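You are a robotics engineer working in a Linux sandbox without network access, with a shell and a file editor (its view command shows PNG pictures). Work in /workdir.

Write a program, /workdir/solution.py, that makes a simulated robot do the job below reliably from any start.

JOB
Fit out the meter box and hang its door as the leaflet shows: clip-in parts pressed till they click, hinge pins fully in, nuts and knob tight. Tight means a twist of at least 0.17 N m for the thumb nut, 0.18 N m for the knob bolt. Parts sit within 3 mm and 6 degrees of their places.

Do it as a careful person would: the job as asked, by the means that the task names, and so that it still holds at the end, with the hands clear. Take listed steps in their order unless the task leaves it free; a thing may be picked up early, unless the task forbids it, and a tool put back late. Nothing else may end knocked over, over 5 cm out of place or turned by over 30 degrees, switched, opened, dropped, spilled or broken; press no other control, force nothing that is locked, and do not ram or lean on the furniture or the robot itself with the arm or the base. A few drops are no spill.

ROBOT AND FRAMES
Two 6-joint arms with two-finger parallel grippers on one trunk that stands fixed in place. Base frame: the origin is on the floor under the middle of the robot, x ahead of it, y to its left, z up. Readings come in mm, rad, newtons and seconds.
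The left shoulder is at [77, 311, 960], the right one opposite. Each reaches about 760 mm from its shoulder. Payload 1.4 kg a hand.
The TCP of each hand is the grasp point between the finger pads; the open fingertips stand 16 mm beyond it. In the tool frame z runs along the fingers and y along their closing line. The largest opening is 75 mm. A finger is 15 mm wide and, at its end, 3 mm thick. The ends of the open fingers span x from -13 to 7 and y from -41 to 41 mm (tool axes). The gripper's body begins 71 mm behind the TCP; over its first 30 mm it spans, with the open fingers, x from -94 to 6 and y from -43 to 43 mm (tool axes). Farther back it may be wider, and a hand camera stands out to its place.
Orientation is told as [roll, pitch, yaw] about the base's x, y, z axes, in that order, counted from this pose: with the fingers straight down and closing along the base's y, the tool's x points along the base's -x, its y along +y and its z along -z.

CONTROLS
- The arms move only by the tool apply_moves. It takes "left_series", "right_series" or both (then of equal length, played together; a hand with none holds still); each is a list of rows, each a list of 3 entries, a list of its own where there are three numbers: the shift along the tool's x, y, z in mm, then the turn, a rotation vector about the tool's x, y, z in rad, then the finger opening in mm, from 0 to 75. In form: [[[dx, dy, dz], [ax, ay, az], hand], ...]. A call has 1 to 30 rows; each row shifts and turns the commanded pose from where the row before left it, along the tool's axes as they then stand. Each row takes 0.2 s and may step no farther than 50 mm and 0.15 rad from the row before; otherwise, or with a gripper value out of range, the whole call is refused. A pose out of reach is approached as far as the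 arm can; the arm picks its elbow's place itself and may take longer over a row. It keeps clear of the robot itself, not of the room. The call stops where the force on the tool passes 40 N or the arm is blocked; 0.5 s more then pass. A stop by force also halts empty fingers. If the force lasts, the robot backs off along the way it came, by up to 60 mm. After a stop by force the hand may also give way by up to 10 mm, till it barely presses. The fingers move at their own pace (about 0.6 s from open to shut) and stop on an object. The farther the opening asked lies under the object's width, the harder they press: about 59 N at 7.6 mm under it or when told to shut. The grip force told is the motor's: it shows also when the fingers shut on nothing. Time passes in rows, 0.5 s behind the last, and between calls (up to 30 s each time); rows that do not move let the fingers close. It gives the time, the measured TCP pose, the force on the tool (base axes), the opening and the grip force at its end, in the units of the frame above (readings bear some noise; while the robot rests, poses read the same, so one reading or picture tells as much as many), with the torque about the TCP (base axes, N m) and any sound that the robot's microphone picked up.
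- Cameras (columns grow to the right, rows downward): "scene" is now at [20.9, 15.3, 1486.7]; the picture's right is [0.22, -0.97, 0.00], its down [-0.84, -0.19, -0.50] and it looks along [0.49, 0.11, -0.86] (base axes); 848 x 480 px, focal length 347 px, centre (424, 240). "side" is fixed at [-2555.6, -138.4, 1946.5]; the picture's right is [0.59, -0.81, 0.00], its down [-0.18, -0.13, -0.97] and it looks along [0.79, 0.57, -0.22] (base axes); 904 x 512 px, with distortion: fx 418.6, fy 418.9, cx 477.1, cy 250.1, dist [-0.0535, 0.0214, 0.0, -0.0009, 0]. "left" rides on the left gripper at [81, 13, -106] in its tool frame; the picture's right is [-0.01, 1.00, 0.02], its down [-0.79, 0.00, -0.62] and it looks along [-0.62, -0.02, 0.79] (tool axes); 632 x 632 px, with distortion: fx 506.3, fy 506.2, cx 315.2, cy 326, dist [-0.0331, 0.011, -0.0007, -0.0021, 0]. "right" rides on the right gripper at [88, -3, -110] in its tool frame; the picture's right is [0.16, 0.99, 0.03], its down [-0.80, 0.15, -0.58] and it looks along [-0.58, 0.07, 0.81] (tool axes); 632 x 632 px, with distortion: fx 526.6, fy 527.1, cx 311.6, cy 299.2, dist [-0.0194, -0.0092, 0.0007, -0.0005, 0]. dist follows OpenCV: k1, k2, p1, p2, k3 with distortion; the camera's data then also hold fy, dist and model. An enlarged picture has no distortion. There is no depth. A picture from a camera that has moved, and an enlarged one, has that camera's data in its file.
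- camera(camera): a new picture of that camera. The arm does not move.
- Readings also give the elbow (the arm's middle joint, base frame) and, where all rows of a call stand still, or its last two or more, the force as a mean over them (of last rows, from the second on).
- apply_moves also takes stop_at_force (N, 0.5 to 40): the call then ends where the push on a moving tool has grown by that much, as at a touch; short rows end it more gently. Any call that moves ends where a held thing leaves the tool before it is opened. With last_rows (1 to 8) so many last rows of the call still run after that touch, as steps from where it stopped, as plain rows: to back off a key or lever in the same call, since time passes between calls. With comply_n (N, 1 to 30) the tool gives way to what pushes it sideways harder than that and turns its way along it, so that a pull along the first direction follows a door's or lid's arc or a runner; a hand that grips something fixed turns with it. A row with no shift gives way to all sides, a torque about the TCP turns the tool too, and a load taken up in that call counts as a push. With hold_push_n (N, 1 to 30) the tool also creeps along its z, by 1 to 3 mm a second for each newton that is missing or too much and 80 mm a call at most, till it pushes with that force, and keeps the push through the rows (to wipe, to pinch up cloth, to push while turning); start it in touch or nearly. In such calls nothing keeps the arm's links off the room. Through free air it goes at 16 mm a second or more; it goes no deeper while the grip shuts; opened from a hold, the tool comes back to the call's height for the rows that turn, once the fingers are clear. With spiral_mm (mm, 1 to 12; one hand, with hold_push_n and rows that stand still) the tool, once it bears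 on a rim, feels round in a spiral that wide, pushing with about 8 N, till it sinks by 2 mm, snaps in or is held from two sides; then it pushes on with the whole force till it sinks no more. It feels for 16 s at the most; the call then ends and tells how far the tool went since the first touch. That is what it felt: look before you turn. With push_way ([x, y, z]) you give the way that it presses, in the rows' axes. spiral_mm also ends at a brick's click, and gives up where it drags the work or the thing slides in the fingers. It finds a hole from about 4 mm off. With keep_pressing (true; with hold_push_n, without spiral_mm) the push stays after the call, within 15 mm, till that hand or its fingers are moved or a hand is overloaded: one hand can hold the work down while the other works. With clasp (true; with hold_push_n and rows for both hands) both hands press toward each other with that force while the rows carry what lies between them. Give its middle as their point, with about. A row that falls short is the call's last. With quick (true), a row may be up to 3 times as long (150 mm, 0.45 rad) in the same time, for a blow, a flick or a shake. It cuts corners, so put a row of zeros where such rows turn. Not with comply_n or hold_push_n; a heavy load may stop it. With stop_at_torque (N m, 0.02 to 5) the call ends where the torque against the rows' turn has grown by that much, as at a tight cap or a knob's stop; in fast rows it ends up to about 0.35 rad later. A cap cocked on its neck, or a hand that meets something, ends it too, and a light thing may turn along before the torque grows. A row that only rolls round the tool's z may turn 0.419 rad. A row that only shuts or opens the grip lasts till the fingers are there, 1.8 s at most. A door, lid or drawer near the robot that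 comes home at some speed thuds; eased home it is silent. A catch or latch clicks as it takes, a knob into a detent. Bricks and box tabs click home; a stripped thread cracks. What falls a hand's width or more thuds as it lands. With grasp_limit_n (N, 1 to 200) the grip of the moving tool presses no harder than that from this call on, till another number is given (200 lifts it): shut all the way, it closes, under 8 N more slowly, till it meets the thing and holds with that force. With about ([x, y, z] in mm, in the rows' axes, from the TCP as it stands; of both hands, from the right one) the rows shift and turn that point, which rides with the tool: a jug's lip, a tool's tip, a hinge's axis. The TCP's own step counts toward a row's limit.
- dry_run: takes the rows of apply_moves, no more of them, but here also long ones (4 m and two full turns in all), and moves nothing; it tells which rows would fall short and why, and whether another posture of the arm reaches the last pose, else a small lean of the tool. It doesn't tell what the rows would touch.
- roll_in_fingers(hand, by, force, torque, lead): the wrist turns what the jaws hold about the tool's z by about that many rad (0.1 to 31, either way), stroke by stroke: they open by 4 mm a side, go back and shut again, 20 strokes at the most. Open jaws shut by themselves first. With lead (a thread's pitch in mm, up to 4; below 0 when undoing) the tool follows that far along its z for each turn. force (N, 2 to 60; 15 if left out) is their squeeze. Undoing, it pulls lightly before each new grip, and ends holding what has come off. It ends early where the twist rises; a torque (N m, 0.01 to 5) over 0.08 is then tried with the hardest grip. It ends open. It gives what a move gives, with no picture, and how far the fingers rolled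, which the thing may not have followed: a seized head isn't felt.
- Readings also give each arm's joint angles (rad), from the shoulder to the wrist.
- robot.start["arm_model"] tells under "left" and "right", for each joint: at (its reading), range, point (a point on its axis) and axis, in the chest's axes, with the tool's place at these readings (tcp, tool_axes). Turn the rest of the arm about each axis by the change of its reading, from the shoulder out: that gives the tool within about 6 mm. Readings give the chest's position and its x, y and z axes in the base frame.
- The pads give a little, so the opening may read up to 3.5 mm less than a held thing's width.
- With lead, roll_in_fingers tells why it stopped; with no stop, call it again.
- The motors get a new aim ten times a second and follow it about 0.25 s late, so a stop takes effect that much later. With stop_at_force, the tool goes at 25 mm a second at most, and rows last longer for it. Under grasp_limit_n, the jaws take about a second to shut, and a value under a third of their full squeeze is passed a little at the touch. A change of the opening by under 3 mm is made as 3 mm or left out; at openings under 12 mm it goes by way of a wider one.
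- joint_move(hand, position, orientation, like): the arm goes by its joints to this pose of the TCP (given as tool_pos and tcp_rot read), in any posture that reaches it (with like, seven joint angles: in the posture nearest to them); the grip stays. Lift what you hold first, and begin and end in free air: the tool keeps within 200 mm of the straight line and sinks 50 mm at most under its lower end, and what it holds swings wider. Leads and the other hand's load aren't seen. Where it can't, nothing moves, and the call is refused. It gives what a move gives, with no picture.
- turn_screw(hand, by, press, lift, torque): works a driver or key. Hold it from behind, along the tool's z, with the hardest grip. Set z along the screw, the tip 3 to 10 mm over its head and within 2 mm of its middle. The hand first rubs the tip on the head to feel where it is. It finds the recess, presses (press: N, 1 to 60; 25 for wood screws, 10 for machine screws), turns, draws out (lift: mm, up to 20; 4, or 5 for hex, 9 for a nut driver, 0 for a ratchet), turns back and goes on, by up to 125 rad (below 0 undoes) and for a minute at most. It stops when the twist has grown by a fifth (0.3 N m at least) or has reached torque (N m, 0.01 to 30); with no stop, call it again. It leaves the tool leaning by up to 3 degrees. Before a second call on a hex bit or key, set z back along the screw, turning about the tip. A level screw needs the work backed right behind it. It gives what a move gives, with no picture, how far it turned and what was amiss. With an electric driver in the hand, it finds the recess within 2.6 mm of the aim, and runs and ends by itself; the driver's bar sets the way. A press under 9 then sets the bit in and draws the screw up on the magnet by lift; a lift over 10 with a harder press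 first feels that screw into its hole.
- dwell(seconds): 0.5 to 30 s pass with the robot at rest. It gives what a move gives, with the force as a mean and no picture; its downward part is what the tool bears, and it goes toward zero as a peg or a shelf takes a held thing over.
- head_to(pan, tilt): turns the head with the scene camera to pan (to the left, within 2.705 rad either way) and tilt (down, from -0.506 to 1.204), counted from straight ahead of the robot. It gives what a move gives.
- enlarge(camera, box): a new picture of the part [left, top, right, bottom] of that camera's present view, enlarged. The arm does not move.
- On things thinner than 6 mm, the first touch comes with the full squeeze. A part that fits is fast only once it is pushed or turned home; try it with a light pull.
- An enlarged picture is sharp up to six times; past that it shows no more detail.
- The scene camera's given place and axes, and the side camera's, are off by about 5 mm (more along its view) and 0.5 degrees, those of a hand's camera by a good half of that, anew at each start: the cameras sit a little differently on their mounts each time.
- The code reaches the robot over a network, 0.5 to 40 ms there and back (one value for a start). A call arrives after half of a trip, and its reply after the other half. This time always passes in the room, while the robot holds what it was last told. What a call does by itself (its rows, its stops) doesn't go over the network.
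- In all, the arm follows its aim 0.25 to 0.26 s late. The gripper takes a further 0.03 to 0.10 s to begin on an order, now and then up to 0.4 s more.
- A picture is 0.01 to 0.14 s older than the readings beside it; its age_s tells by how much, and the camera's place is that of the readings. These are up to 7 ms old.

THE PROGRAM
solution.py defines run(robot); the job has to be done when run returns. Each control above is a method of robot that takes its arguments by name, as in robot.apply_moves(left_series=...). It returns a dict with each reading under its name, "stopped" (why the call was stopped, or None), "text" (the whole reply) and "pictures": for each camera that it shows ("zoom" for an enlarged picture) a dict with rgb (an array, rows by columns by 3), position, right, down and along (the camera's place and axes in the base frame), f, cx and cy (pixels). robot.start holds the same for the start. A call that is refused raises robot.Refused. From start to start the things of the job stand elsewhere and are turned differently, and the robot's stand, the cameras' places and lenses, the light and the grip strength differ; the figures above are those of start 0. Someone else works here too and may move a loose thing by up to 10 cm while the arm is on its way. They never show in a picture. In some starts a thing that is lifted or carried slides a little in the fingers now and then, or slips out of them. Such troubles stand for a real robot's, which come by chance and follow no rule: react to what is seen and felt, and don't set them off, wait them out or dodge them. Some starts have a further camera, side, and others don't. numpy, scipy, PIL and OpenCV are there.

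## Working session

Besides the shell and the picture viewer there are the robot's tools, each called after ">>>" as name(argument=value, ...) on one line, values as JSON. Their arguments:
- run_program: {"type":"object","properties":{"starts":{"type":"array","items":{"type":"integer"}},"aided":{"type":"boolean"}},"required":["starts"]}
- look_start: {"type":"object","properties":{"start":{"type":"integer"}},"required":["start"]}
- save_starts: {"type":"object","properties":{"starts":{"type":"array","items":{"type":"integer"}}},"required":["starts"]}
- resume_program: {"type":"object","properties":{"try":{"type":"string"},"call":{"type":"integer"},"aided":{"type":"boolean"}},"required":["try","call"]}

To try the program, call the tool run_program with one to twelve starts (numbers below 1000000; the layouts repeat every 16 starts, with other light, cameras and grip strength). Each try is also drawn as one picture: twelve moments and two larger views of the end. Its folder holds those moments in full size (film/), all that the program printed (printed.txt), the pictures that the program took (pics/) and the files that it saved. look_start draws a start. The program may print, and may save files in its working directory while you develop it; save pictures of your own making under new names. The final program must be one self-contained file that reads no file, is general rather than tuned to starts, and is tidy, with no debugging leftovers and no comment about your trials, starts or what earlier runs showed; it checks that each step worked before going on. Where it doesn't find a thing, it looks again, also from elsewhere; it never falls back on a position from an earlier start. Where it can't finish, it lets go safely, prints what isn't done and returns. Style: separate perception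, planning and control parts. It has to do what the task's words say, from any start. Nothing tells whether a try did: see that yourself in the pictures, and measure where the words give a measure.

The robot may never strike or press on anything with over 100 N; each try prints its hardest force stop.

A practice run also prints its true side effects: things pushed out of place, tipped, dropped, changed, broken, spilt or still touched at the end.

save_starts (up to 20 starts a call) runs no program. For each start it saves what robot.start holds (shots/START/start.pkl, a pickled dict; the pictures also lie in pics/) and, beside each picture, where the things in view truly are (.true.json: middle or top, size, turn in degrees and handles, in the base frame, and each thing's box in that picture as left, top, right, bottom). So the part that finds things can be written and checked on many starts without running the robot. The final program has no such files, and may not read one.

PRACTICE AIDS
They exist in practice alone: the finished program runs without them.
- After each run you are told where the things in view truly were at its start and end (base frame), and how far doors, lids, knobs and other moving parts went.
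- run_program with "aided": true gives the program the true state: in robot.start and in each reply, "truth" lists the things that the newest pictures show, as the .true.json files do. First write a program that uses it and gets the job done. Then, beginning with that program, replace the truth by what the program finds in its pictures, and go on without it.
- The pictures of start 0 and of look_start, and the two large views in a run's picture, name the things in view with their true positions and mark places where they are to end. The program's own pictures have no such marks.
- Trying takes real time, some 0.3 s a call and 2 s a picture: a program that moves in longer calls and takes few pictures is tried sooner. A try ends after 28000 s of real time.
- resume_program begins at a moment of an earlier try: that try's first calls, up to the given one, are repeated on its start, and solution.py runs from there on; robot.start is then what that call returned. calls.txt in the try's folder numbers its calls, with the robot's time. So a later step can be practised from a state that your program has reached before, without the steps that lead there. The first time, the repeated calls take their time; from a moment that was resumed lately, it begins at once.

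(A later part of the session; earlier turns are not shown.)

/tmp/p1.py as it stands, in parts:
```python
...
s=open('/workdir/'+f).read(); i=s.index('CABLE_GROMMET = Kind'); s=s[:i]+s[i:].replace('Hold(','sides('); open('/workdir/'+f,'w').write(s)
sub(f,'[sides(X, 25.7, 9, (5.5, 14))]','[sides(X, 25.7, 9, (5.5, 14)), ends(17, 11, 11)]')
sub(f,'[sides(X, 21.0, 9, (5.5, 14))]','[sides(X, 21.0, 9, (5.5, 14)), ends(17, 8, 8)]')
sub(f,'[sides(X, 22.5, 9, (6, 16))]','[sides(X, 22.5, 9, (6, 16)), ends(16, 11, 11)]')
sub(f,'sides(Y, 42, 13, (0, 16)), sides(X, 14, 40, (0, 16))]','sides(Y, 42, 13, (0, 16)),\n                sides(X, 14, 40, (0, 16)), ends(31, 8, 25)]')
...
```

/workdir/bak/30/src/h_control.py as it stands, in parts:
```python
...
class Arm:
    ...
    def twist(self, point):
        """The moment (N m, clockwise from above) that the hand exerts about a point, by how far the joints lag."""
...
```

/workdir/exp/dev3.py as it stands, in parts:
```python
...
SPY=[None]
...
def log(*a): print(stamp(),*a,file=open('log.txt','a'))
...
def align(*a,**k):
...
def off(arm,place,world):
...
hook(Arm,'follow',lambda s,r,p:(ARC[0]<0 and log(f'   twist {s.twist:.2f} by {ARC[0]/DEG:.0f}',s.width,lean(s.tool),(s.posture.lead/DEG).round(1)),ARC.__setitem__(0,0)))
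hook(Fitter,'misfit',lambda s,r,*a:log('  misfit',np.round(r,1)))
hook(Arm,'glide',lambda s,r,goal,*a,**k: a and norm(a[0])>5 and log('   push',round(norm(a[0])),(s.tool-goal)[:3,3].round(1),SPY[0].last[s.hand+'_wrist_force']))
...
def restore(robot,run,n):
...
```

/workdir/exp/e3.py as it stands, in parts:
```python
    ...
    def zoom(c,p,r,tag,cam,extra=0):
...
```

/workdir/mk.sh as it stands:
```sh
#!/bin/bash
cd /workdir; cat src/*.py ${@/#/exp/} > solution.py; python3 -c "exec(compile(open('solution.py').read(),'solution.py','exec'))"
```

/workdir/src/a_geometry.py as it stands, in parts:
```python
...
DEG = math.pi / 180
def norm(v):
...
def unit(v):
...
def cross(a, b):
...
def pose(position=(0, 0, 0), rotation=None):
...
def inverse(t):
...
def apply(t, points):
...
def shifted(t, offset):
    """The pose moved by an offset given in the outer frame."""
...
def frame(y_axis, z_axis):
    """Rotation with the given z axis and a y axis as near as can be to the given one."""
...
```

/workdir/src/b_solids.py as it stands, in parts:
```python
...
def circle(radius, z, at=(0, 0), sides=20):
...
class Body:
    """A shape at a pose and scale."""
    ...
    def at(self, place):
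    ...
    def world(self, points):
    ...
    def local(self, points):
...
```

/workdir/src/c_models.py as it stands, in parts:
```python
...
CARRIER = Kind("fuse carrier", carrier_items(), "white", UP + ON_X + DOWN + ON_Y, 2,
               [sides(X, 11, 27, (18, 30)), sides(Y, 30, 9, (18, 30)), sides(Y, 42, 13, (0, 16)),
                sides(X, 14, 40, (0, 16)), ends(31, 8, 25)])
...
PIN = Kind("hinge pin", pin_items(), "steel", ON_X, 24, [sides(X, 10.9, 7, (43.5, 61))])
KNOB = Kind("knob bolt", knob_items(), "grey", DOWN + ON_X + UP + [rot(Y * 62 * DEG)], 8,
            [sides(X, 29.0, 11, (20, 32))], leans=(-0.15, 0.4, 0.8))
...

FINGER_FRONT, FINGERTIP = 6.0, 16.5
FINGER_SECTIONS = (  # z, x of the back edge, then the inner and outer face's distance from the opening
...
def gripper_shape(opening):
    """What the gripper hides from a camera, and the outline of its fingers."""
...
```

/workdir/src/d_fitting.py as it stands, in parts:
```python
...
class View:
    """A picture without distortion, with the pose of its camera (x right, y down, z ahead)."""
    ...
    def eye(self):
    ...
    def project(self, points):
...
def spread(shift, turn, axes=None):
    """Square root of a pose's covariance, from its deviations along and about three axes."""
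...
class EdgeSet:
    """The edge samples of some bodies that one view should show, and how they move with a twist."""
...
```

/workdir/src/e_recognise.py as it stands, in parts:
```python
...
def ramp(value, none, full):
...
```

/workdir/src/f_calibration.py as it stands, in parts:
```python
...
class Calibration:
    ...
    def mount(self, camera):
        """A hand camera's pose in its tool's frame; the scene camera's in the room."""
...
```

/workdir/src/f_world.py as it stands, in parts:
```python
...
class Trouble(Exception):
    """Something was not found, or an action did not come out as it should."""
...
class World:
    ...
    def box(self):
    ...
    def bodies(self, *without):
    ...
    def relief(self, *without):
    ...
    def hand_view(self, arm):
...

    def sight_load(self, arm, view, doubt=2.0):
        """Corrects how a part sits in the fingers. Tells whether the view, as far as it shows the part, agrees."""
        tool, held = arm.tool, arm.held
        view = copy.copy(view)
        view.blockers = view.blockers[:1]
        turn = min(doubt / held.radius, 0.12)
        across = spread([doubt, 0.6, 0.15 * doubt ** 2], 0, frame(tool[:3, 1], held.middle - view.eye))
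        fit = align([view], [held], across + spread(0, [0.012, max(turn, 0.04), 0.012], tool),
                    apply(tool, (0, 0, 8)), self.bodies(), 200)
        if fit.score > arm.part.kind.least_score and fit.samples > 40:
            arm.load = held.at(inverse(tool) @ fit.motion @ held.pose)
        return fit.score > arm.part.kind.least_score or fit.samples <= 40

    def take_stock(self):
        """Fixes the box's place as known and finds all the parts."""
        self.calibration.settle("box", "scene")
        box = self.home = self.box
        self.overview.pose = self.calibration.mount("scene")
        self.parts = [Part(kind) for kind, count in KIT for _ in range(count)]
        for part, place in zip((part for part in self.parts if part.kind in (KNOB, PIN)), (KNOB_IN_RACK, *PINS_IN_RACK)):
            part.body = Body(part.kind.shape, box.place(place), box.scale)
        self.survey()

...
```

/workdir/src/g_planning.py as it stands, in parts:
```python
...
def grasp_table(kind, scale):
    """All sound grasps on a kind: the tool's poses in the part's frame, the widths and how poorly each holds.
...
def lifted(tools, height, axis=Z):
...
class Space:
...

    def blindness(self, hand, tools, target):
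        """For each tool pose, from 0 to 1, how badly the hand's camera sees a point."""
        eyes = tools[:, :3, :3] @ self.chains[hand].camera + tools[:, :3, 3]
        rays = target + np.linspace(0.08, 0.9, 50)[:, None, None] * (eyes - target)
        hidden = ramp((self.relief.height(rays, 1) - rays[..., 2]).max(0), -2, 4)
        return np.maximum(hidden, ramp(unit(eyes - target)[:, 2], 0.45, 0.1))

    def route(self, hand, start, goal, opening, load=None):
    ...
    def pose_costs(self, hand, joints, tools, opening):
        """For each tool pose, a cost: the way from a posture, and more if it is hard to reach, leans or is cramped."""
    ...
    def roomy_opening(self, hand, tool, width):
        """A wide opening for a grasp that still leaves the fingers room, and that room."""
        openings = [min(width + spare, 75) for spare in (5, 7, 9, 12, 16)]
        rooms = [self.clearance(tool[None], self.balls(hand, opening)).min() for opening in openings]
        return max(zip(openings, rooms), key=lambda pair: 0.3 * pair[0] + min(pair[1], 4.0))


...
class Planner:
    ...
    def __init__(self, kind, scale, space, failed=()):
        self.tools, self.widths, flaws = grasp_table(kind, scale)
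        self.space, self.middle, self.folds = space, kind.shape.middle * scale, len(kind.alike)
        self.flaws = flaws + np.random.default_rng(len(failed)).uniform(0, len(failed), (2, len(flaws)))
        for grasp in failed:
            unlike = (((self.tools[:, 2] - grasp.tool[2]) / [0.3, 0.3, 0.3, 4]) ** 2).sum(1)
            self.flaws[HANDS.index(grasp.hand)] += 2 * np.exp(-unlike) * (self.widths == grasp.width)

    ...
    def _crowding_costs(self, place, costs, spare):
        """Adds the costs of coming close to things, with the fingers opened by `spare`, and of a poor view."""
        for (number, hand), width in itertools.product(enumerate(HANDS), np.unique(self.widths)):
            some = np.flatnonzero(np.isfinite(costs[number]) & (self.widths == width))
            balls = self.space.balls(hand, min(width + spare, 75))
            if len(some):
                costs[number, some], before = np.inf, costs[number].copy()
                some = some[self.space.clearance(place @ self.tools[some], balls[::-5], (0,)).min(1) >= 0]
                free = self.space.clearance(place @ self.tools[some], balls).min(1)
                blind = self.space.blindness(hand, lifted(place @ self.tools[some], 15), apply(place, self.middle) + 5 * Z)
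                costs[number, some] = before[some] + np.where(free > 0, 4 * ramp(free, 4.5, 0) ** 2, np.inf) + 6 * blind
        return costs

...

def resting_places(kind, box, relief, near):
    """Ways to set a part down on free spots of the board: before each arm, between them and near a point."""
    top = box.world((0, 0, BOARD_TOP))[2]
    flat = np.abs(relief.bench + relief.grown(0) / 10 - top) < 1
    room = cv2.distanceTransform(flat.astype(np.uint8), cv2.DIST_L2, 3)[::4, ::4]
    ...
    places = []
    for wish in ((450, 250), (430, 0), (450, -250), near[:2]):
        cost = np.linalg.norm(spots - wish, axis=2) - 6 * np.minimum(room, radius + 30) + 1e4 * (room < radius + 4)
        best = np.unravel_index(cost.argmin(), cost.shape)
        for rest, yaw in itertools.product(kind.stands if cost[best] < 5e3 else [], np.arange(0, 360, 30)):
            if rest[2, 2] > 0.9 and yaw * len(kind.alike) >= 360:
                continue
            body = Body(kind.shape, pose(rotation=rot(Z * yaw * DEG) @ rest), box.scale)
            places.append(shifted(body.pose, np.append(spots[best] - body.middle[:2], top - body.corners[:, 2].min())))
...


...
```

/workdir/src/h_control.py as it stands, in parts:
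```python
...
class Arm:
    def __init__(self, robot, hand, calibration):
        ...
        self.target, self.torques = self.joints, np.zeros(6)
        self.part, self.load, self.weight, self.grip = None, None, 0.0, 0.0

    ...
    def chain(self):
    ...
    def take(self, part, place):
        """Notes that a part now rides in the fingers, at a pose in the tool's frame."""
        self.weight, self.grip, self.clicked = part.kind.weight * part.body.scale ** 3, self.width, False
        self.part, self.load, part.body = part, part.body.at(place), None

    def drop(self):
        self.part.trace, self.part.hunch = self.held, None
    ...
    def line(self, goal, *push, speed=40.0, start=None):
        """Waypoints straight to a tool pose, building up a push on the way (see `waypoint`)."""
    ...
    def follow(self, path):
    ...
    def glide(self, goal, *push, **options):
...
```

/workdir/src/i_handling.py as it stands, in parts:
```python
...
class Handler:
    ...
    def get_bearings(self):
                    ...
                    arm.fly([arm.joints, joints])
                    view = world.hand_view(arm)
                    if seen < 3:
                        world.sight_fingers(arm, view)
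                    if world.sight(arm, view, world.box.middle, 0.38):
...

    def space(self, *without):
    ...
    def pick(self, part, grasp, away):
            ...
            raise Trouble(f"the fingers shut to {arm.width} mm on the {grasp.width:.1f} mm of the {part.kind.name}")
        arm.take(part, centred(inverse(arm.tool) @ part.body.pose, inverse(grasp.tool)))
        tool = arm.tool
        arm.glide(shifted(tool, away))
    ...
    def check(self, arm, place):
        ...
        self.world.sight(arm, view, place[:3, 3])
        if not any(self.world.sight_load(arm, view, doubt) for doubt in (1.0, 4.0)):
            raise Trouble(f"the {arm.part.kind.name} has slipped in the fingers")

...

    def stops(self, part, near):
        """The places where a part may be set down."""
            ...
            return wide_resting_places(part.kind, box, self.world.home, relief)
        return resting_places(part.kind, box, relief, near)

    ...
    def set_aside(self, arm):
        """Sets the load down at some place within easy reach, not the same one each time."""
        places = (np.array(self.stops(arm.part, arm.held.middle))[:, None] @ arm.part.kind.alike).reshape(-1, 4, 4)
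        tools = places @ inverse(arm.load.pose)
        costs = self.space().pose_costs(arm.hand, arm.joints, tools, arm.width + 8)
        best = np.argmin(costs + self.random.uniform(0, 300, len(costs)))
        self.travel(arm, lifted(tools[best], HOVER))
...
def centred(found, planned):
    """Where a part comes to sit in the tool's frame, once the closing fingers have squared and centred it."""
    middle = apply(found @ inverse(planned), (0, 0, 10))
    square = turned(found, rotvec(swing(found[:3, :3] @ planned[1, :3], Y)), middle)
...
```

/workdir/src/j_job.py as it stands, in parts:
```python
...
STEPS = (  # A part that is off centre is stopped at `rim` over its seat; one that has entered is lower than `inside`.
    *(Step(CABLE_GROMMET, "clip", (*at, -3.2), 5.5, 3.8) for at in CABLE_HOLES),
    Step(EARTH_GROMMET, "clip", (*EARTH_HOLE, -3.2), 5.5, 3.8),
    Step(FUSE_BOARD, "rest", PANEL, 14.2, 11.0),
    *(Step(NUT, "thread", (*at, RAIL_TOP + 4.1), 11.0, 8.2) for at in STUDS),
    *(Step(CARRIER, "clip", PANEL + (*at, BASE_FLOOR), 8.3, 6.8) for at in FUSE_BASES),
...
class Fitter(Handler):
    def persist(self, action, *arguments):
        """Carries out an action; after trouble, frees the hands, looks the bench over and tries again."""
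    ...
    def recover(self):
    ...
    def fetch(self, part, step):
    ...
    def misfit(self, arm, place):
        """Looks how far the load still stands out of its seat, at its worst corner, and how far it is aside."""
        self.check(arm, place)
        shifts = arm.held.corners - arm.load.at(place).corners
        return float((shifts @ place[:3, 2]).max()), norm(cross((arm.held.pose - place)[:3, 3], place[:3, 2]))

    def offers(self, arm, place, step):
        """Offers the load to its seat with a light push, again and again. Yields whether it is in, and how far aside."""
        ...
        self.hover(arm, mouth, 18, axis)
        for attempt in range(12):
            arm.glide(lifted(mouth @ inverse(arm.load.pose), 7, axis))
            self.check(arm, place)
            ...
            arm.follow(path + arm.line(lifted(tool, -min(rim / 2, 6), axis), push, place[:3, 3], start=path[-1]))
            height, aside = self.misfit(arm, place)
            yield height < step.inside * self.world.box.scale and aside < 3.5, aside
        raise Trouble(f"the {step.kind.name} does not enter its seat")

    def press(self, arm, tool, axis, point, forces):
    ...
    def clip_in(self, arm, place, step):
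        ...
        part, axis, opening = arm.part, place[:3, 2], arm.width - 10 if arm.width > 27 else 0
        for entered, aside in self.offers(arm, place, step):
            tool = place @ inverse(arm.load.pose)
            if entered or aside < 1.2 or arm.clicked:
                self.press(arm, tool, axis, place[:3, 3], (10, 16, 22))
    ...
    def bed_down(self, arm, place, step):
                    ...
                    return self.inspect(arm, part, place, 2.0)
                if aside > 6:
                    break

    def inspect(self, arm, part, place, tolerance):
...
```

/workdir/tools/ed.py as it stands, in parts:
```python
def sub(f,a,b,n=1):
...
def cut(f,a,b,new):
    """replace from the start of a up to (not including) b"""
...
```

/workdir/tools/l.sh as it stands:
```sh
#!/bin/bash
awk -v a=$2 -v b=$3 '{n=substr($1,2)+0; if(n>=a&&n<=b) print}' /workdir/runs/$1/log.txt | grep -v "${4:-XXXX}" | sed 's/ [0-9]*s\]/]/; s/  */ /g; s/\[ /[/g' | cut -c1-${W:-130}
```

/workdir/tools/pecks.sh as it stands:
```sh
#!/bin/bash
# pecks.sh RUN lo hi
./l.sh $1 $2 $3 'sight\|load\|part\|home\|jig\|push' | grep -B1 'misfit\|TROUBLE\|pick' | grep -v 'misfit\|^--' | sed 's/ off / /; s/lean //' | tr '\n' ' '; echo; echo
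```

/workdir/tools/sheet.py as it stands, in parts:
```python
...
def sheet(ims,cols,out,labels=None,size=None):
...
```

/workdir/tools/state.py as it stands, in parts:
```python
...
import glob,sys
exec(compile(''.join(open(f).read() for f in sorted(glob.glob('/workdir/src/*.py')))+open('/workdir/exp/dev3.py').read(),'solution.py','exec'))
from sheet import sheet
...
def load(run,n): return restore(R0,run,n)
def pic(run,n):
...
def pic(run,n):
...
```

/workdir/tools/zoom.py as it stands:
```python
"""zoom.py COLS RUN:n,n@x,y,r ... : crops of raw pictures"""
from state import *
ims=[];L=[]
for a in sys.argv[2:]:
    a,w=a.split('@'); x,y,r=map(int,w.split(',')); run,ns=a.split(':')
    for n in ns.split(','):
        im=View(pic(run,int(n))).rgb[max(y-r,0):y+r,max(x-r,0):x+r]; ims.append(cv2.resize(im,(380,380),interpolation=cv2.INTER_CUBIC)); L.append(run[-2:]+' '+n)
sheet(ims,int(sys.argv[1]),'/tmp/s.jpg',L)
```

```bash
cd /workdir/tools && ls ../runs/042_start22/state*.pkl | tr '\n' ' ' | sed 's/..\/runs\/042_start22\/state//g'; export OMP_NUM_THREADS=1 && cat > t1.py <<'E'
from state import *
run='042_start22'
n0=max(int(f.split('state')[-1][:-4]) for f in glob.glob(f'/workdir/runs/{run}/state*.pkl') if int(f.split('state')[-1][:-4])<933)
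h=load(run,n0); w=h.world; s=w.box.scale
tools,widths,fl=grasp_table(CARRIER,s)
ims=[]
for n in (933,935,985):
  view=View(pic(run,n),w.calibration.mount('right')); view.blockers=[Body(gripper_shape(9),np.eye(4))]
  c=[t for t,wd in zip(tools,widths) if wd<11 and norm(apply(t,(0,0,FINGERTIP))-(0,0,22.3))<.3 and abs(math.acos(-t[2,2])/DEG-37.5)<1 and t[2,0]<0][0]
  b=Body(CARRIER.shape,inverse(c),s)
  for d in (1,2,4,6):
    turn=min(d/b.radius,.12)
    f=align([view],[b],spread([d,.6,.15*d*d],0,frame(Y,b.middle-view.eye))+spread(0,[.012,max(turn,.04),.012]),np.array([0,0,8.]),(),200)
    print(n,d,round(f.score,2),f.twist[:3],f.twist[3:]/DEG)
    if d in(2,4):
        bb=b.at(f.motion@b.pose); im=cv2.resize(view.rgb,None,fx=2,fy=2,interpolation=cv2.INTER_CUBIC)
        for u in (EdgeSet(view,[bb],(),np.zeros(3),3000).pixels+.5)*2-.5: cv2.circle(im,tuple((u*16).astype(int)),10,(255,0,255),-1,cv2.LINE_AA,4)
        u=(view.project(bb.middle)*2).astype(int); ims.append(im[u[1]-190:u[1]+190,u[0]-120:u[0]+120])
sheet(ims,6,'/tmp/s.jpg',['']*6)
E
python3 t1.py
```

```text
1045.pkl 1071.pkl 1116.pkl 1138.pkl 1200.pkl 1224.pkl 1246.pkl 1274.pkl 1297.pkl 1451.pkl 1619.pkl 1643.pkl 1702.pkl 323.pkl 350.pkl 375.pkl 396.pkl 440.pkl 47.pkl 626.pkl 923.pkl 933 1 0.45 [-1.03 -0.33 -0.62] [0.4  0.32 0.  ]
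933 2 0.45 [-1.17 -0.47 -0.86] [0.19 1.04 0.06]
933 4 0.47 [-0.13 -0.57 -2.16] [ 0.23  1.08 -0.05]
933 6 0.47 [-0.77 -0.53 -1.56] [ 0.22  1.39 -0.  ]
935 1 0.44 [-1.3  -0.48 -0.75] [0.21 1.16 0.11]
935 2 0.43 [-1.22 -0.54 -0.97] [0.17 1.46 0.12]
935 4 0.46 [-0.74 -0.61 -1.83] [ 0.04  1.72 -0.06]
935 6 0.48 [ 1.56 -0.93 -4.8 ] [-0.21  2.07 -0.23]
985 1 0.41 [-0.94 -0.3  -0.57] [ 0.39 -1.32 -0.48]
985 2 0.4 [-2.83 -0.11 -2.11] [-0.4   7.21  0.14]
985 4 0.4 [-1.61 -0.64 -4.45] [ 0.3   8.39 -0.36]
985 6 0.41 [-0.88 -0.85 -5.86] [ 0.11  9.31 -0.27]
```

View /tmp/s.jpg

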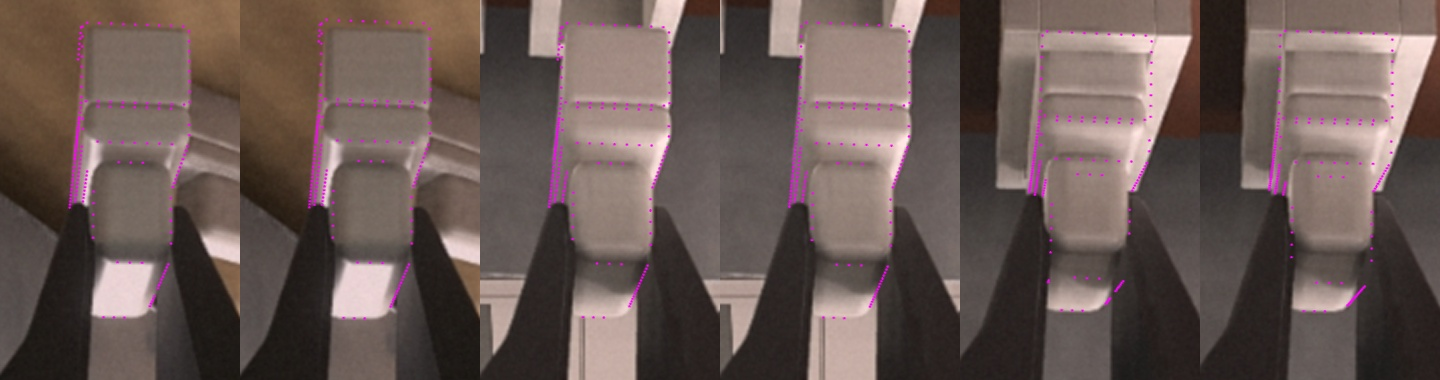

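```bash
cd /workdir/tools && export OMP_NUM_THREADS=1 && python3 - <<'E'
from ed import *
f='src/g_planning.py'
sub(f,"key=lambda pair: 0.3 * pair[0] + min(pair[1], 4.0))","key=lambda pair: 0.3 * pair[0] + min(3 * pair[1], pair[1], 4.0))")
sub(f,'''    def blindness(self, hand, tools, target):
        """For each tool pose, from 0 to 1, how badly the hand's camera sees a point."""
        eyes = tools[:, :3, :3] @ self.chains[hand].camera + tools[:, :3, 3]
        rays = target + np.linspace(0.08, 0.9, 50)[:, None, None] * (eyes - target)
        hidden = ramp((self.relief.height(rays, 1) - rays[..., 2]).max(0), -2, 4)
        return np.maximum(hidden, ramp(unit(eyes - target)[:, 2], 0.45, 0.1))
''','''    def blindness(self, hand, tools, target, rod=0 * Z):
        """For each tool pose, from 0 to 1, how badly the hand's camera sees a point, or a rod's length there."""
        to_eyes = tools[:, :3, :3] @ self.chains[hand].camera + tools[:, :3, 3] - target
        rays = target + np.linspace(0.08, 0.9, 50)[:, None, None] * to_eyes
        hidden = ramp((self.relief.height(rays, 1) - rays[..., 2]).max(0), -2, 4)
        grazing, end_on = ramp(unit(to_eyes)[:, 2], 0.45, 0.1), ramp(np.abs(unit(to_eyes) @ rod), 0.7, 1.0)
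        return np.maximum.reduce([hidden, grazing, end_on])
''')
sub(f,"""                blind = self.space.blindness(hand, lifted(place @ self.tools[some], 15), apply(place, self.middle) + 5 * Z)
""","""                blind = self.space.blindness(hand, lifted(place @ self.tools[some], 15), apply(place, self.middle) + 5 * Z,
                                             self.slender * place[:3, 2])
""")
sub(f,"""        self.flaws = flaws + np.random""","""        self.slender = kind is PIN
        self.flaws = flaws + np.random""")
sub(f,'''def resting_places(kind, box, relief, near):
    """Ways to set a part down on free spots of the board: before each arm, between them and near a point."""''','''def next_aim(tries, sight):
    """Where to aim across a seat, given pairs of an earlier aim and the spot where the part then came to a stop.

    The seat is sought near its middle, farther along the line of sight, and away from the spots tried in vain.
    """
    if not tries:
        return np.zeros(3)
    aims, stops = np.swapaxes(tries, 0, 1)
    spots = np.array(list(itertools.product(*[np.linspace(-4, 4, 33)] * 2, [0])))
    spread_out = np.sum(spots @ np.linalg.inv(1.2 * np.eye(3) + 4 * np.outer(sight, sight)) * spots, 1)
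    untried = np.prod(1 - 0.7 * np.exp(-np.sum((spots[:, None] - stops) ** 2, 2) / 1.2), 1)
    return spots[np.argmax(np.exp(-spread_out / 2) * untried)] - (stops - aims).clip(-3, 3).sum(0) / (len(aims) + 2)


def resting_places(kind, box, relief, near, stands=None):
    """Ways to set a part down on free spots of the board: before each arm, between them and near a point."""''')
sub(f,"    for wish in ((450, 250), (430, 0), (450, -250), near[:2]):","    for wish in ((450, 250), (400, 110), (340, 0), (400, -110), (450, -250), near[:2]):")
sub(f,"""        for rest, yaw in itertools.product(kind.stands if cost[best] < 5e3 else [], np.arange(0, 360, 30)):
            if rest[2, 2] > 0.9 and yaw * len(kind.alike) >= 360:
                continue
""","""        if cost[best] > 5e3 or any(norm(place[:2, 3] - spots[best]) < 40 for place in places):
            continue
        for rest, yaw in itertools.product(stands or kind.stands, np.arange(0, 360, 30)):
            if abs(rest[2, 2]) > 0.9 and yaw * len(kind.alike) >= 360:
                continue
""")
f='src/i_handling.py'
sub(f,"def stops(self, part, near):","def stops(self, part, near, stands=None):")
sub(f,"return resting_places(part.kind, box, relief, near)","return resting_places(part.kind, box, relief, near, stands)")
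sub(f,'''        """Sets the load down at some place within easy reach, not the same one each time."""
        places = (np.array(self.stops(arm.part, arm.held.middle))[:, None] @ arm.part.kind.alike).reshape(-1, 4, 4)
        tools = places @ inverse(arm.load.pose)
        costs = self.space().pose_costs(arm.hand, arm.joints, tools, arm.width + 8)
        best =''','''        """Sets the load down within easy reach, not at the same place each time; if need be, tilted as it is held."""
        for stands in (None, [arm.held.pose[:3, :3]]):
            places = np.reshape(self.stops(arm.part, arm.held.middle, stands), (-1, 1, 4, 4))
            places = (places @ arm.part.kind.alike).reshape(-1, 4, 4)
            tools = places @ inverse(arm.load.pose)
            costs = self.space().pose_costs(arm.hand, arm.joints, tools, arm.width + 8)
            if costs.min() < 2500:
                break
        best =''')
sub(f,"""        arm.take(part, centred(inverse(arm.tool) @ part.body.pose, inverse(grasp.tool)))
""","""        arm.take(part, centred(inverse(arm.tool) @ part.body.pose, inverse(grasp.tool)))
""")
sub(f,"""        view = world.hand_view(arm)
        if not any(world.sight_load(arm, view, doubt) for doubt in (2.0, 4.0)):
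""","""        if not world.sight_load(arm, world.hand_view(arm), 2.0):
""")
sub(f,"if not any(self.world.sight_load(arm, view, doubt) for doubt in (1.0, 4.0)):","if not self.world.sight_load(arm, view, 1.0):")
sub(f,"middle = apply(found @ inverse(planned), (0, 0, 10))","middle = apply(found @ inverse(planned), PAD_MIDDLE)")
sub('src/c_models.py',"FINGER_FRONT, FINGERTIP = 6.0, 16.5","FINGER_FRONT, FINGERTIP, PAD_MIDDLE = 6.0, 16.5, (0, 0, 9.0)")
f='src/h_control.py'
sub(f,"""        self.part, self.load, part.body = part, part.body.at(place), None
""","""        self.part, self.load, part.body = part, part.body.at(place), None
        self.pinched = apply(inverse(place), PAD_MIDDLE)
""")
sub(f,"self.part, self.load, self.weight, self.grip = None, None, 0.0, 0.0","self.part, self.load, self.pinched, self.weight, self.grip = None, None, None, 0.0, 0.0")
f='src/f_world.py'
cut(f,"    def sight_load(self","    def take_stock",'''    def sight_load(self, arm, view, doubt):
        """Corrects how a part sits in the fingers: by about the doubt, or farther if it has plainly slid.

        Tells whether the view, as far as it shows the part, agrees.
        """
        tool, held, least = arm.tool, arm.held, arm.part.kind.least_score
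        view = copy.copy(view)
        view.blockers = view.blockers[:1]

        def fit_within(shift):
            across = spread([shift, 0.6, 0.15 * shift ** 2], 0, frame(tool[:3, 1], held.middle - view.eye))
            turn = spread(0, [0.012, np.clip(shift / held.radius, 0.04, 0.12), 0.012], tool)
            return align([view], [held], across + turn, apply(tool, PAD_MIDDLE), self.bodies(), 200)

        near, far = fit_within(doubt), fit_within(4.0)
        fit = near if near.score > max(least, far.score - 0.12) else far
        if fit.score > least and near.samples > 40:
            place = inverse(tool) @ fit.motion @ held.pose
            aside = apply(place, arm.pinched)[1]
            arm.load = held.at(shifted(place, (np.clip(aside, -1, 1) - aside) * Y))
        return fit.score > least or near.samples <= 40

''')
f='src/j_job.py'
sub(f,'''and how far it is aside."""
        self.check(arm, place)
        shifts = arm.held.corners - arm.load.at(place).corners
        return float((shifts @ place[:3, 2]).max()), norm(cross((arm.held.pose - place)[:3, 3], place[:3, 2]))
''','''and its shift across it."""
        self.check(arm, place)
        shifts = arm.held.corners - arm.load.at(place).corners
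        return float((shifts @ place[:3, 2]).max()), (inverse(place) @ arm.held.pose)[:3, 3] * [1, 1, 0]
''')
cut(f,"        for attempt in range(12):\n            arm.glide(lifted(mouth","        raise Trouble(f\"the {step.kind.name} does not enter",'''        sight, tries = unit(apply(inverse(mouth) @ arm.tool, arm.chain.camera)), []
        for attempt in range(14):
            aim = next_aim(tries, sight)
            arm.glide(mouth @ pose(aim + 7 * Z) @ inverse(arm.load.pose))
            self.check(arm, place)
            tool = mouth @ pose(aim) @ inverse(arm.load.pose)
            path, push = arm.line(tool, speed=12), -(3 + 0.3 * attempt) * axis
            arm.follow(path + arm.line(lifted(tool, -min(rim / 2, 6), axis), push, place[:3, 3], start=path[-1]))
            height, aside = self.misfit(arm, place)
            tries.append((aim, aside))
            yield height < step.inside * self.world.box.scale and norm(aside) < 5.5, norm(aside)
''')
sub(f,"""        for entered, aside in self.offers(arm, place, step):
            tool = place @ inverse(arm.load.pose)
            if entered or aside < 1.2 or arm.clicked:""","""        for attempt, (entered, aside) in enumerate(self.offers(arm, place, step)):
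            tool = place @ inverse(arm.load.pose)
            if entered or aside < 1.0 + 0.3 * attempt or arm.clicked:""")
sub(f,"""                height, aside = self.misfit(arm, place)
                if height <""","""                height, aside = self.misfit(arm, place)
                if norm(aside) > 5.5:
                    break
                if height <""")
sub(f,"""                if aside > 6:
                    break
""","")
sub('exp/dev3.py',"log('  misfit',np.round(r,1))","log('  misfit',round(r[0],1),r[1][:2].round(1))")
E
sed -n '/def offers/,/def press/p' ../src/j_job.py; timeout 420 python3 d_plan.py 0 3 4 6 7 | sed 's/.*do:/do:/'
```

```text
    def offers(self, arm, place, step):
        """Offers the load to its seat with a light push, again and again. Yields whether it is in, and how far aside."""
        axis, rim = place[:3, 2], step.rim * self.world.box.scale
        mouth = lifted(place, rim, axis)
        if self.space().blindness(arm.hand, lifted([mouth @ inverse(arm.load.pose)], 10), mouth[:3, 3] + 10 * Z)[0] > 0.5:
            self.hover(arm, lifted(mouth, 18, axis), 27)
        self.hover(arm, mouth, 18, axis)
        sight, tries = unit(apply(inverse(mouth) @ arm.tool, arm.chain.camera)), []
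        for attempt in range(14):
            aim = next_aim(tries, sight)
            arm.glide(mouth @ pose(aim + 7 * Z) @ inverse(arm.load.pose))
            self.check(arm, place)
            tool = mouth @ pose(aim) @ inverse(arm.load.pose)
            path, push = arm.line(tool, speed=12), -(3 + 0.3 * attempt) * axis
            arm.follow(path + arm.line(lifted(tool, -min(rim / 2, 6), axis), push, place[:3, 3], start=path[-1]))
            height, aside = self.misfit(arm, place)
            tries.append((aim, aside))
            yield height < step.inside * self.world.box.scale and norm(aside) < 5.5, norm(aside)
        raise Trouble(f"the {step.kind.name} does not enter its seat")

    def press(self, arm, tool, axis, point, forces):
do:L7>8 pi:L38>40 pi:L17>7R30>33 bo:L0>0(l180@0) wi:L8>8 23s
do:L22>23 pi:L33>41 pi:L8>75 bo:L0>0(l180@0) wi:L8>8 18s
do:L30>30 pi:L45>47 pi:L7>7R30>33 bo:L8>8(r180@0) wi:L30>30 20s
do:L22>23 pi:L38>47 pi:L0>0R0>0R38>40 bo:L0>0(l180@0) wi:L22>23 21s
do:L23>23 pi:L30>33 pi:L7>7R21>15 bo:L0>0(l180@0) wi:L23>23 20s
```

```bash
cd /workdir && cat > exp/e22.py <<'E'
def run(robot):
    h=restore(robot,'042_start20',1268)
    for a in h.arms.values(): a.pinched=None
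    step=[s for s in STEPS if s.kind is KNOB][0]; part=[p for p in h.world.parts if p.kind is KNOB][0]
    arm,place=h.fetch(part,step)
    try:
        for entered,aside in h.offers(arm,place,step): print(entered,off(arm,place,h.world),SPY[0].last['left_wrist_force'])
    except Trouble: pass
    h.recover()
    print(part.body and (h.world.box.local(part.body.middle),part.body.pose[2,2]))
    h.persist(h.carry_out,step); print('done')
E
./mk.sh dev3.py e22.py
```

```text
(no output)
```

>>> resume_program(try="042_start20", call=1268, aided=true)

```text
start 20: the program ran to its end; ended at 2531 s after 246 calls; force stops 0; side effects: meter parts board hangs over the edge; the hand isn't clear of meter knob; picture: runs/043_start20/film.png
truly, at the start (base frame, mm): fuse board middle [739.0, -382.0, 770.0], turned 104.0 degrees; case door middle [664.0, 287.0, 781.0], turned 91.0 degrees; hinge pin middle [477.0, 349.0, 782.0], turned 92.0 degrees; hinge pin middle [524.0, 348.0, 782.0], turned 92.0 degrees; cable grommet middle [432.0, 11.0, 756.0], turned -21.0 degrees; cable grommet middle [423.0, 179.0, 758.0], turned -88.0 degrees; earth grommet middle [518.0, 141.0, 769.0], turned 36.0 degrees; thumb nut middle [502.0, -41.0, 769.0], turned -164.0 degrees; thumb nut middle [474.0, 33.0, 769.0], turned 72.0 degrees; fuse carrier middle [429.0, -430.0, 763.0], turned 179.0 degrees; fuse carrier middle [461.0, -369.0, 776.0], turned -90.0 degrees; fuse carrier middle [626.0, -404.0, 768.0], turned 65.0 degrees; neutral link middle [494.0, -308.0, 770.0], turned 90.0 degrees; main switch middle [494.0, -431.0, 770.0], turned 144.0 degrees; electric meter middle [575.0, -267.0, 777.0], turned 16.0 degrees; terminal cover middle [598.0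, -352.0, 769.0], turned -139.0 degrees
truly, at the end (base frame, mm): fuse board middle [513.0, -18.0, 790.0], turned -87.0 degrees; case door middle [492.0, -18.0, 840.0], turned -87.0 degrees; fuse carrier middle [539.0, -47.0, 804.0], turned 93.0 degrees; main switch middle [534.0, 70.0, 803.0], turned -88.0 degrees; electric meter middle [514.0, 10.0, 801.0], turned -87.0 degrees; sight window middle [348.0, 211.0, 767.0], turned 4.0 degrees; knob bolt middle [405.0, -22.0, 837.0], turned -58.0 degrees; meter case middle [494.0, -18.0, 805.0], turned -87.0 degrees; meter parts board middle [467.0, -20.0, 766.0], turned -87.0 degrees
False [-1.1  0.   9.4] [-0.4  0.8  0. ] [0.0, -0.6, 7.8]
True [1.1 0.3 5.1] [0.1 0.1 0. ] [2.3, -1.1, 5.4]
False [-0.9 -2.1  9.4] [0.1 1.  0. ] [-0.4, 0.4, 8.1]
True [1.3 0.2 5.1] [0.2 0.2 0.2] [0.6, 0.6, 5.1]
True [1.4 0.2 4.8] [-0.1  0.1  0. ] [2.2, -1.5, 6.8]
False [-0.6 -2.1  9.3] [ 0.   0.8 -0. ] [2.1, -1.8, 11.3]
True [1.9 0.3 4.9] [ 0.1  0.2 -0.3] [1.6, -0.8, 9.6]
False [-1.3  1.   9.3] [0.2 0.8 0. ] [2.2, -2.4, 12.0]
False [-0.7 -0.9  8.9] [-0.1  1.1 -0.1] [1.9, -1.3, 7.8]
True [0.9 0.2 4.8] [-0.3 -0.  -0.2] [-1.2, 0.2, 5.8]
False [-1.6  2.1  9.4] [ 0.3  1.  -0.2] [2.1, -1.5, 11.0]
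True [ 1.8 -0.   4.6] [-0.3  0.  -0.1] [-1.1, 0.6, 7.5]
False [ 1.5  3.3 11.1] [ 0.8 -0.2 -0.1] [1.7, -1.1, 12.7]
False [-2.7  1.5 11.2] [ 0.   0.4 -0.1] [0.1, -0.8, 12.2]
[1338 2181s] TROUBLE the knob bolt does not enter its seat
(array([ -28.39, -151.78,    4.32]), np.float64(0.9998584662013211))
done
```

```bash
cd /workdir && mkdir -p bak/37 && cp src/*.py bak/37/ && ./mk.sh dev3.py
```

```text
(no output)
```

>>> run_program(starts=[21,24,25,26], aided=true)

```text
start 21: the program ran to its end; ended at 2353 s after 1335 calls; force stops 0; side effects: none; picture: runs/044_start21/film.png
truly, at the start (base frame, mm): fuse board middle [758.0, -153.0, 766.0], turned -96.0 degrees; case door middle [632.0, 409.0, 777.0], turned -88.0 degrees; hinge pin middle [421.0, 473.0, 778.0], turned 98.0 degrees; hinge pin middle [468.0, 478.0, 778.0], turned 98.0 degrees; cable grommet middle [456.0, -94.0, 765.0], turned -158.0 degrees; earth grommet middle [444.0, -169.0, 751.0], turned 135.0 degrees; thumb nut middle [432.0, 187.0, 765.0], turned -39.0 degrees; thumb nut middle [414.0, 96.0, 752.0], turned -25.0 degrees; fuse carrier middle [494.0, -2.0, 764.0], turned -177.0 degrees; fuse carrier middle [517.0, -142.0, 772.0], turned -16.0 degrees; fuse carrier middle [567.0, -296.0, 772.0], turned 25.0 degrees; neutral link middle [517.0, -222.0, 766.0], turned -142.0 degrees; main switch middle [624.0, -275.0, 776.0], turned 2.0 degrees; electric meter middle [607.0, -92.0, 773.0], turned 61.0 degrees; terminal cover middle [582.0, -203.0, 765.0], turned 57.0 degrees; sight window middle [427.0, 565.0, 758.0], turned 150.0 degrees
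truly, at the end (base frame, mm): case door middle [618.0, 114.0, 837.0], turned -82.0 degrees; hinge pin middle [738.0, 8.0, 830.0], turned -169.0 degrees; hinge pin middle [707.0, 247.0, 830.0], turned -176.0 degrees; electric meter middle [638.0, 146.0, 797.0], turned -82.0 degrees; sight window middle [654.0, 148.0, 833.0], turned -82.0 degrees; knob bolt middle [531.0, 103.0, 833.0], turned 134.0 degrees
All parts are fitted.
[1335 2353s] home off [-1. -6.] 2.1 3355s real 133s cpu

start 24: the program ran to its end; ended at 2213 s after 1292 calls; force stops 1, the hardest at 40 N; side effects: none; picture: runs/044_start24/film.png
truly, at the start (base frame, mm): fuse board middle [664.0, -251.0, 757.0], turned -131.0 degrees; case door middle [623.0, 494.0, 768.0], turned 91.0 degrees; hinge pin middle [440.0, 507.0, 769.0], turned 91.0 degrees; hinge pin middle [487.0, 506.0, 769.0], turned 91.0 degrees; cable grommet middle [413.0, -26.0, 756.0], turned -76.0 degrees; cable grommet middle [409.0, 57.0, 756.0], turned -2.0 degrees; earth grommet middle [390.0, -112.0, 742.0], turned 72.0 degrees; thumb nut middle [468.0, -49.0, 755.0], turned -66.0 degrees; thumb nut middle [431.0, 104.0, 755.0], turned 123.0 degrees; fuse carrier middle [444.0, -311.0, 754.0], turned -129.0 degrees; fuse carrier middle [465.0, -116.0, 763.0], turned -70.0 degrees; fuse carrier middle [432.0, -164.0, 763.0], turned 79.0 degrees; neutral link middle [405.0, -229.0, 757.0], turned -48.0 degrees; main switch middle [515.0, -260.0, 756.0], turned 110.0 degrees; electric meter middle [536.0, -113.0, 764.0], turned 20.0 degrees; terminal cover middle [532.0, -194.0, 755.0], turned -156.0 degrees
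truly, at the end (base frame, mm): fuse board middle [616.0, 109.0, 777.0], turned -92.0 degrees; case door middle [594.0, 110.0, 827.0], turned -92.0 degrees; hinge pin middle [695.0, -14.0, 820.0], turned 179.0 degrees; hinge pin middle [703.0, 225.0, 820.0], turned 176.0 degrees; electric meter middle [619.0, 137.0, 788.0], turned -92.0 degrees; sight window middle [635.0, 137.0, 823.0], turned 88.0 degrees; knob bolt middle [508.0, 112.0, 824.0], turned 67.0 degrees
[817 1402s] TROUBLE stopped in row 3 (right hand): the force on the tool passed its limit at 40 N (the readings are from
[857 1451s] NO ROOM neutral link
[859 1458s] NO ROOM neutral link
All parts are fitted.
[1292 2212s] home off [19. -7.] -0.8 3111s real 125s cpu

start 25: the program ran to its end; ended at 528 s after 505 calls; force stops 0; side effects: meter parts board hangs over the edge; picture: runs/044_start25/film.png
truly, at the start (base frame, mm): fuse board middle [637.0, -137.0, 756.0], turned 82.0 degrees; case door middle [586.0, 420.0, 767.0], turned 90.0 degrees; hinge pin middle [400.0, 498.0, 768.0], turned 88.0 degrees; hinge pin middle [445.0, 498.0, 768.0], turned 88.0 degrees; cable grommet middle [394.0, 2.0, 755.0], turned 103.0 degrees; cable grommet middle [433.0, -20.0, 755.0], turned 78.0 degrees; earth grommet middle [356.0, 221.0, 741.0], turned -97.0 degrees; thumb nut middle [390.0, 227.0, 755.0], turned 100.0 degrees; thumb nut middle [339.0, -74.0, 741.0], turned -61.0 degrees; fuse carrier middle [417.0, 80.0, 754.0], turned -108.0 degrees; fuse carrier middle [404.0, -238.0, 754.0], turned -23.0 degrees; fuse carrier middle [386.0, -124.0, 754.0], turned 72.0 degrees; neutral link middle [524.0, -256.0, 756.0], turned 169.0 degrees; main switch middle [477.0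, -112.0, 756.0], turned -122.0 degrees; electric meter middle [376.0, 166.0, 763.0], turned -83.0 degrees; terminal cover middle [467.0, -192.0, 755.0], turned 96.0 degrees
truly, at the end (base frame, mm): fuse board middle [517.0, -123.0, 756.0], turned 86.0 degrees; case door middle [429.0, 429.0, 767.0], turned 94.0 degrees; hinge pin middle [282.0, 498.0, 768.0], turned -178.0 degrees; cable grommet middle [265.0, -1.0, 755.0], turned 107.0 degrees; cable grommet middle [305.0, -20.0, 755.0], turned 82.0 degrees; earth grommet middle [297.0, -71.0, 755.0], turned 164.0 degrees; thumb nut middle [246.0, 224.0, 755.0], turned 104.0 degrees; thumb nut middle [279.0, 180.0, 755.0], turned 25.0 degrees; fuse carrier middle [282.0, 79.0, 754.0], turned -109.0 degrees; fuse carrier middle [292.0, -240.0, 754.0], turned -22.0 degrees; fuse carrier middle [266.0, -127.0, 754.0], turned 78.0 degrees; neutral link middle [412.0, -249.0, 756.0], turned 173.0 degrees; main switch middle [356.0, -109.0, 756.0], turned -129.0 degrees; electric meter middle [277.0, 353.0, 763.0], turned 3.0 degrees; terminal cover middle [352.0, -190.0, 755.0], turned 100.0 degrees; sight window middle [260.0, 271.0, 753.0], turned 73.0 degrees
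[172 327s] TROUBLE a pose is out of reach
[194 340s] TROUBLE a pose is out of reach
[216 354s] TROUBLE a pose is out of reach
[238 367s] TROUBLE a pose is out of reach
[261 381s] TROUBLE a pose is out of reach
[283 394s] TROUBLE a pose is out of reach
[305 408s] TROUBLE a pose is out of reach
[327 421s] TROUBLE a pose is out of reach
[327 421s] TROUBLE a pose is out of reach
Stopped because a pose is out of reach. Not done: cable grommet, cable grommet, earth grommet, fuse board, thumb nut, thumb nut, fuse carrier, fuse carrier, fuse carrier, neutral link, main switch, electric meter, terminal cover, case door, hinge pin, hinge pin, knob bolt, sight window.
[350 435s] TROUBLE a pose is out of reach
[372 448s] TROUBLE a pose is out of reach
[394 461s] TROUBLE a pose is out of reach
[416 474s] TROUBLE a pose is out of reach
[439 488s] TROUBLE a pose is out of reach
[461 501s] TROUBLE a pose is out of reach
[483 514s] TROUBLE a pose is out of reach
[505 528s] TROUBLE a pose is out of reach
[505 528s] TROUBLE a pose is out of reach
The board is not back in its place: a pose is out of reach.

start 26: the program ran to its end; ended at 2494 s after 1394 calls; force stops 0; side effects: none; picture: runs/044_start26/film.png
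truly, at the start (base frame, mm): fuse board middle [753.0, -193.0, 758.0], turned 84.0 degrees; case door middle [671.0, 381.0, 769.0], turned 95.0 degrees; hinge pin middle [485.0, 422.0, 770.0], turned 92.0 degrees; hinge pin middle [529.0, 426.0, 770.0], turned 92.0 degrees; cable grommet middle [458.0, 225.0, 744.0], turned -25.0 degrees; cable grommet middle [532.0, -148.0, 757.0], turned -82.0 degrees; earth grommet middle [425.0, 312.0, 744.0], turned -2.0 degrees; thumb nut middle [509.0, -3.0, 757.0], turned -25.0 degrees; thumb nut middle [458.0, 163.0, 746.0], turned 93.0 degrees; fuse carrier middle [510.0, -352.0, 752.0], turned -161.0 degrees; fuse carrier middle [528.0, -194.0, 756.0], turned 13.0 degrees; fuse carrier middle [562.0, -223.0, 764.0], turned 105.0 degrees; neutral link middle [583.0, -283.0, 758.0], turned -83.0 degrees; main switch middle [648.0, -306.0, 768.0], turned -23.0 degrees; electric meter middle [620.0, -151.0, 765.0], turned -159.0 degrees; terminal cover middle [626.0, -275.0, 757.0], turned -102.0 degrees
truly, at the end (base frame, mm): case door middle [671.0, 82.0, 825.0], turned -86.0 degrees; hinge pin middle [778.0, -24.0, 818.0], turned -165.0 degrees; electric meter middle [691.0, 111.0, 788.0], turned -86.0 degrees; sight window middle [707.0, 112.0, 821.0], turned -86.0 degrees; knob bolt middle [590.0, 76.0, 821.0], turned 166.0 degrees
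[873 1581s] NO ROOM fuse carrier
All parts are fitted.
[1394 2494s] home off [ 0. -0.] -0.7 3384s real 142s cpu
```

```bash
cd /workdir/tools; W=200 ./l.sh 044_start25 120 200 | head -40; sed -n '125,175p' ../runs/044_start25/calls.txt | awk '{printf "%s:%s ", $1, $NF}'
```

```text
[121] sight 0.55 n189 [-0.1 -0.2 0.2] [-0. 0.1 0.1]
[121] part thumb nut 0.45 n88 [1.4 1.3 0.2] [0.4 -1.5 2. ]
[121] part thumb nut 0.53 n99 [-1.3 -0.3 0.2] [-0.4 0.4 -2.1]
[129] jig 0.68 n1200 [0.1 -0. 0. ] [0. 0. 0.] [568.31 144.01 755.05 -1.55 0.93]
[135] survey missing []
[138] sight 0.58 n500 [1.3 0.3 0.6] [-0. 0. -0.2]
[142] sight 0.53 n500 [-2.3 3.5 1. ] [0.1 0. 0.3]
[170] jig 0.62 n1200 [-0.1 -0.1 0. ] [0. 0. 0.] [429.46 151.43 755.05 -1.49 0.93]
[172] sight 0.70 n500 [0.3 -1.1 0.7] [0. 0.1 -0. ]
[172] TROUBLE a pose is out of reach
[172] run:2759 run:2676 draw_near:2498 persist:2470 slide_jig:2394 shove:2409 glide:2084 line:2067 waypoint:2062 
[180] jig 0.61 n1200 [-0.2 -0.2 0. ] [0. 0. -0.] [429.45 151.42 755.05 -1.49 0.93]
[192] survey missing []
[194] sight 0.69 n500 [0.3 -1.2 0.3] [-0. 0.1 -0.1]
[194] TROUBLE a pose is out of reach
[194] run:2759 run:2676 draw_near:2498 persist:2470 slide_jig:2394 shove:2409 glide:2084 line:2067 waypoint:2062 
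125:enlarge 126:enlarge 127:enlarge 128:enlarge 129:enlarge 130:enlarge 131:enlarge 132:enlarge 133:enlarge 134:enlarge 135:enlarge 136:joint_move 137:apply_moves 138:camera 139:apply_moves 140:joint_move 141:apply_moves 142:camera 143:apply_moves 144:apply_moves 145:apply_moves 146:apply_moves 147:apply_moves 148:apply_moves 149:apply_moves 150:apply_moves 151:apply_moves 152:apply_moves 153:apply_moves 154:apply_moves 155:apply_moves 156:apply_moves 157:apply_moves 158:apply_moves 159:apply_moves 160:apply_moves 161:joint_move 162:apply_moves 163:joint_move 164:apply_moves 165:enlarge 166:enlarge 167:enlarge 168:enlarge 169:enlarge 170:enlarge 171:apply_moves 172:camera 173:apply_moves 174:apply_moves 175:enlarge 
```

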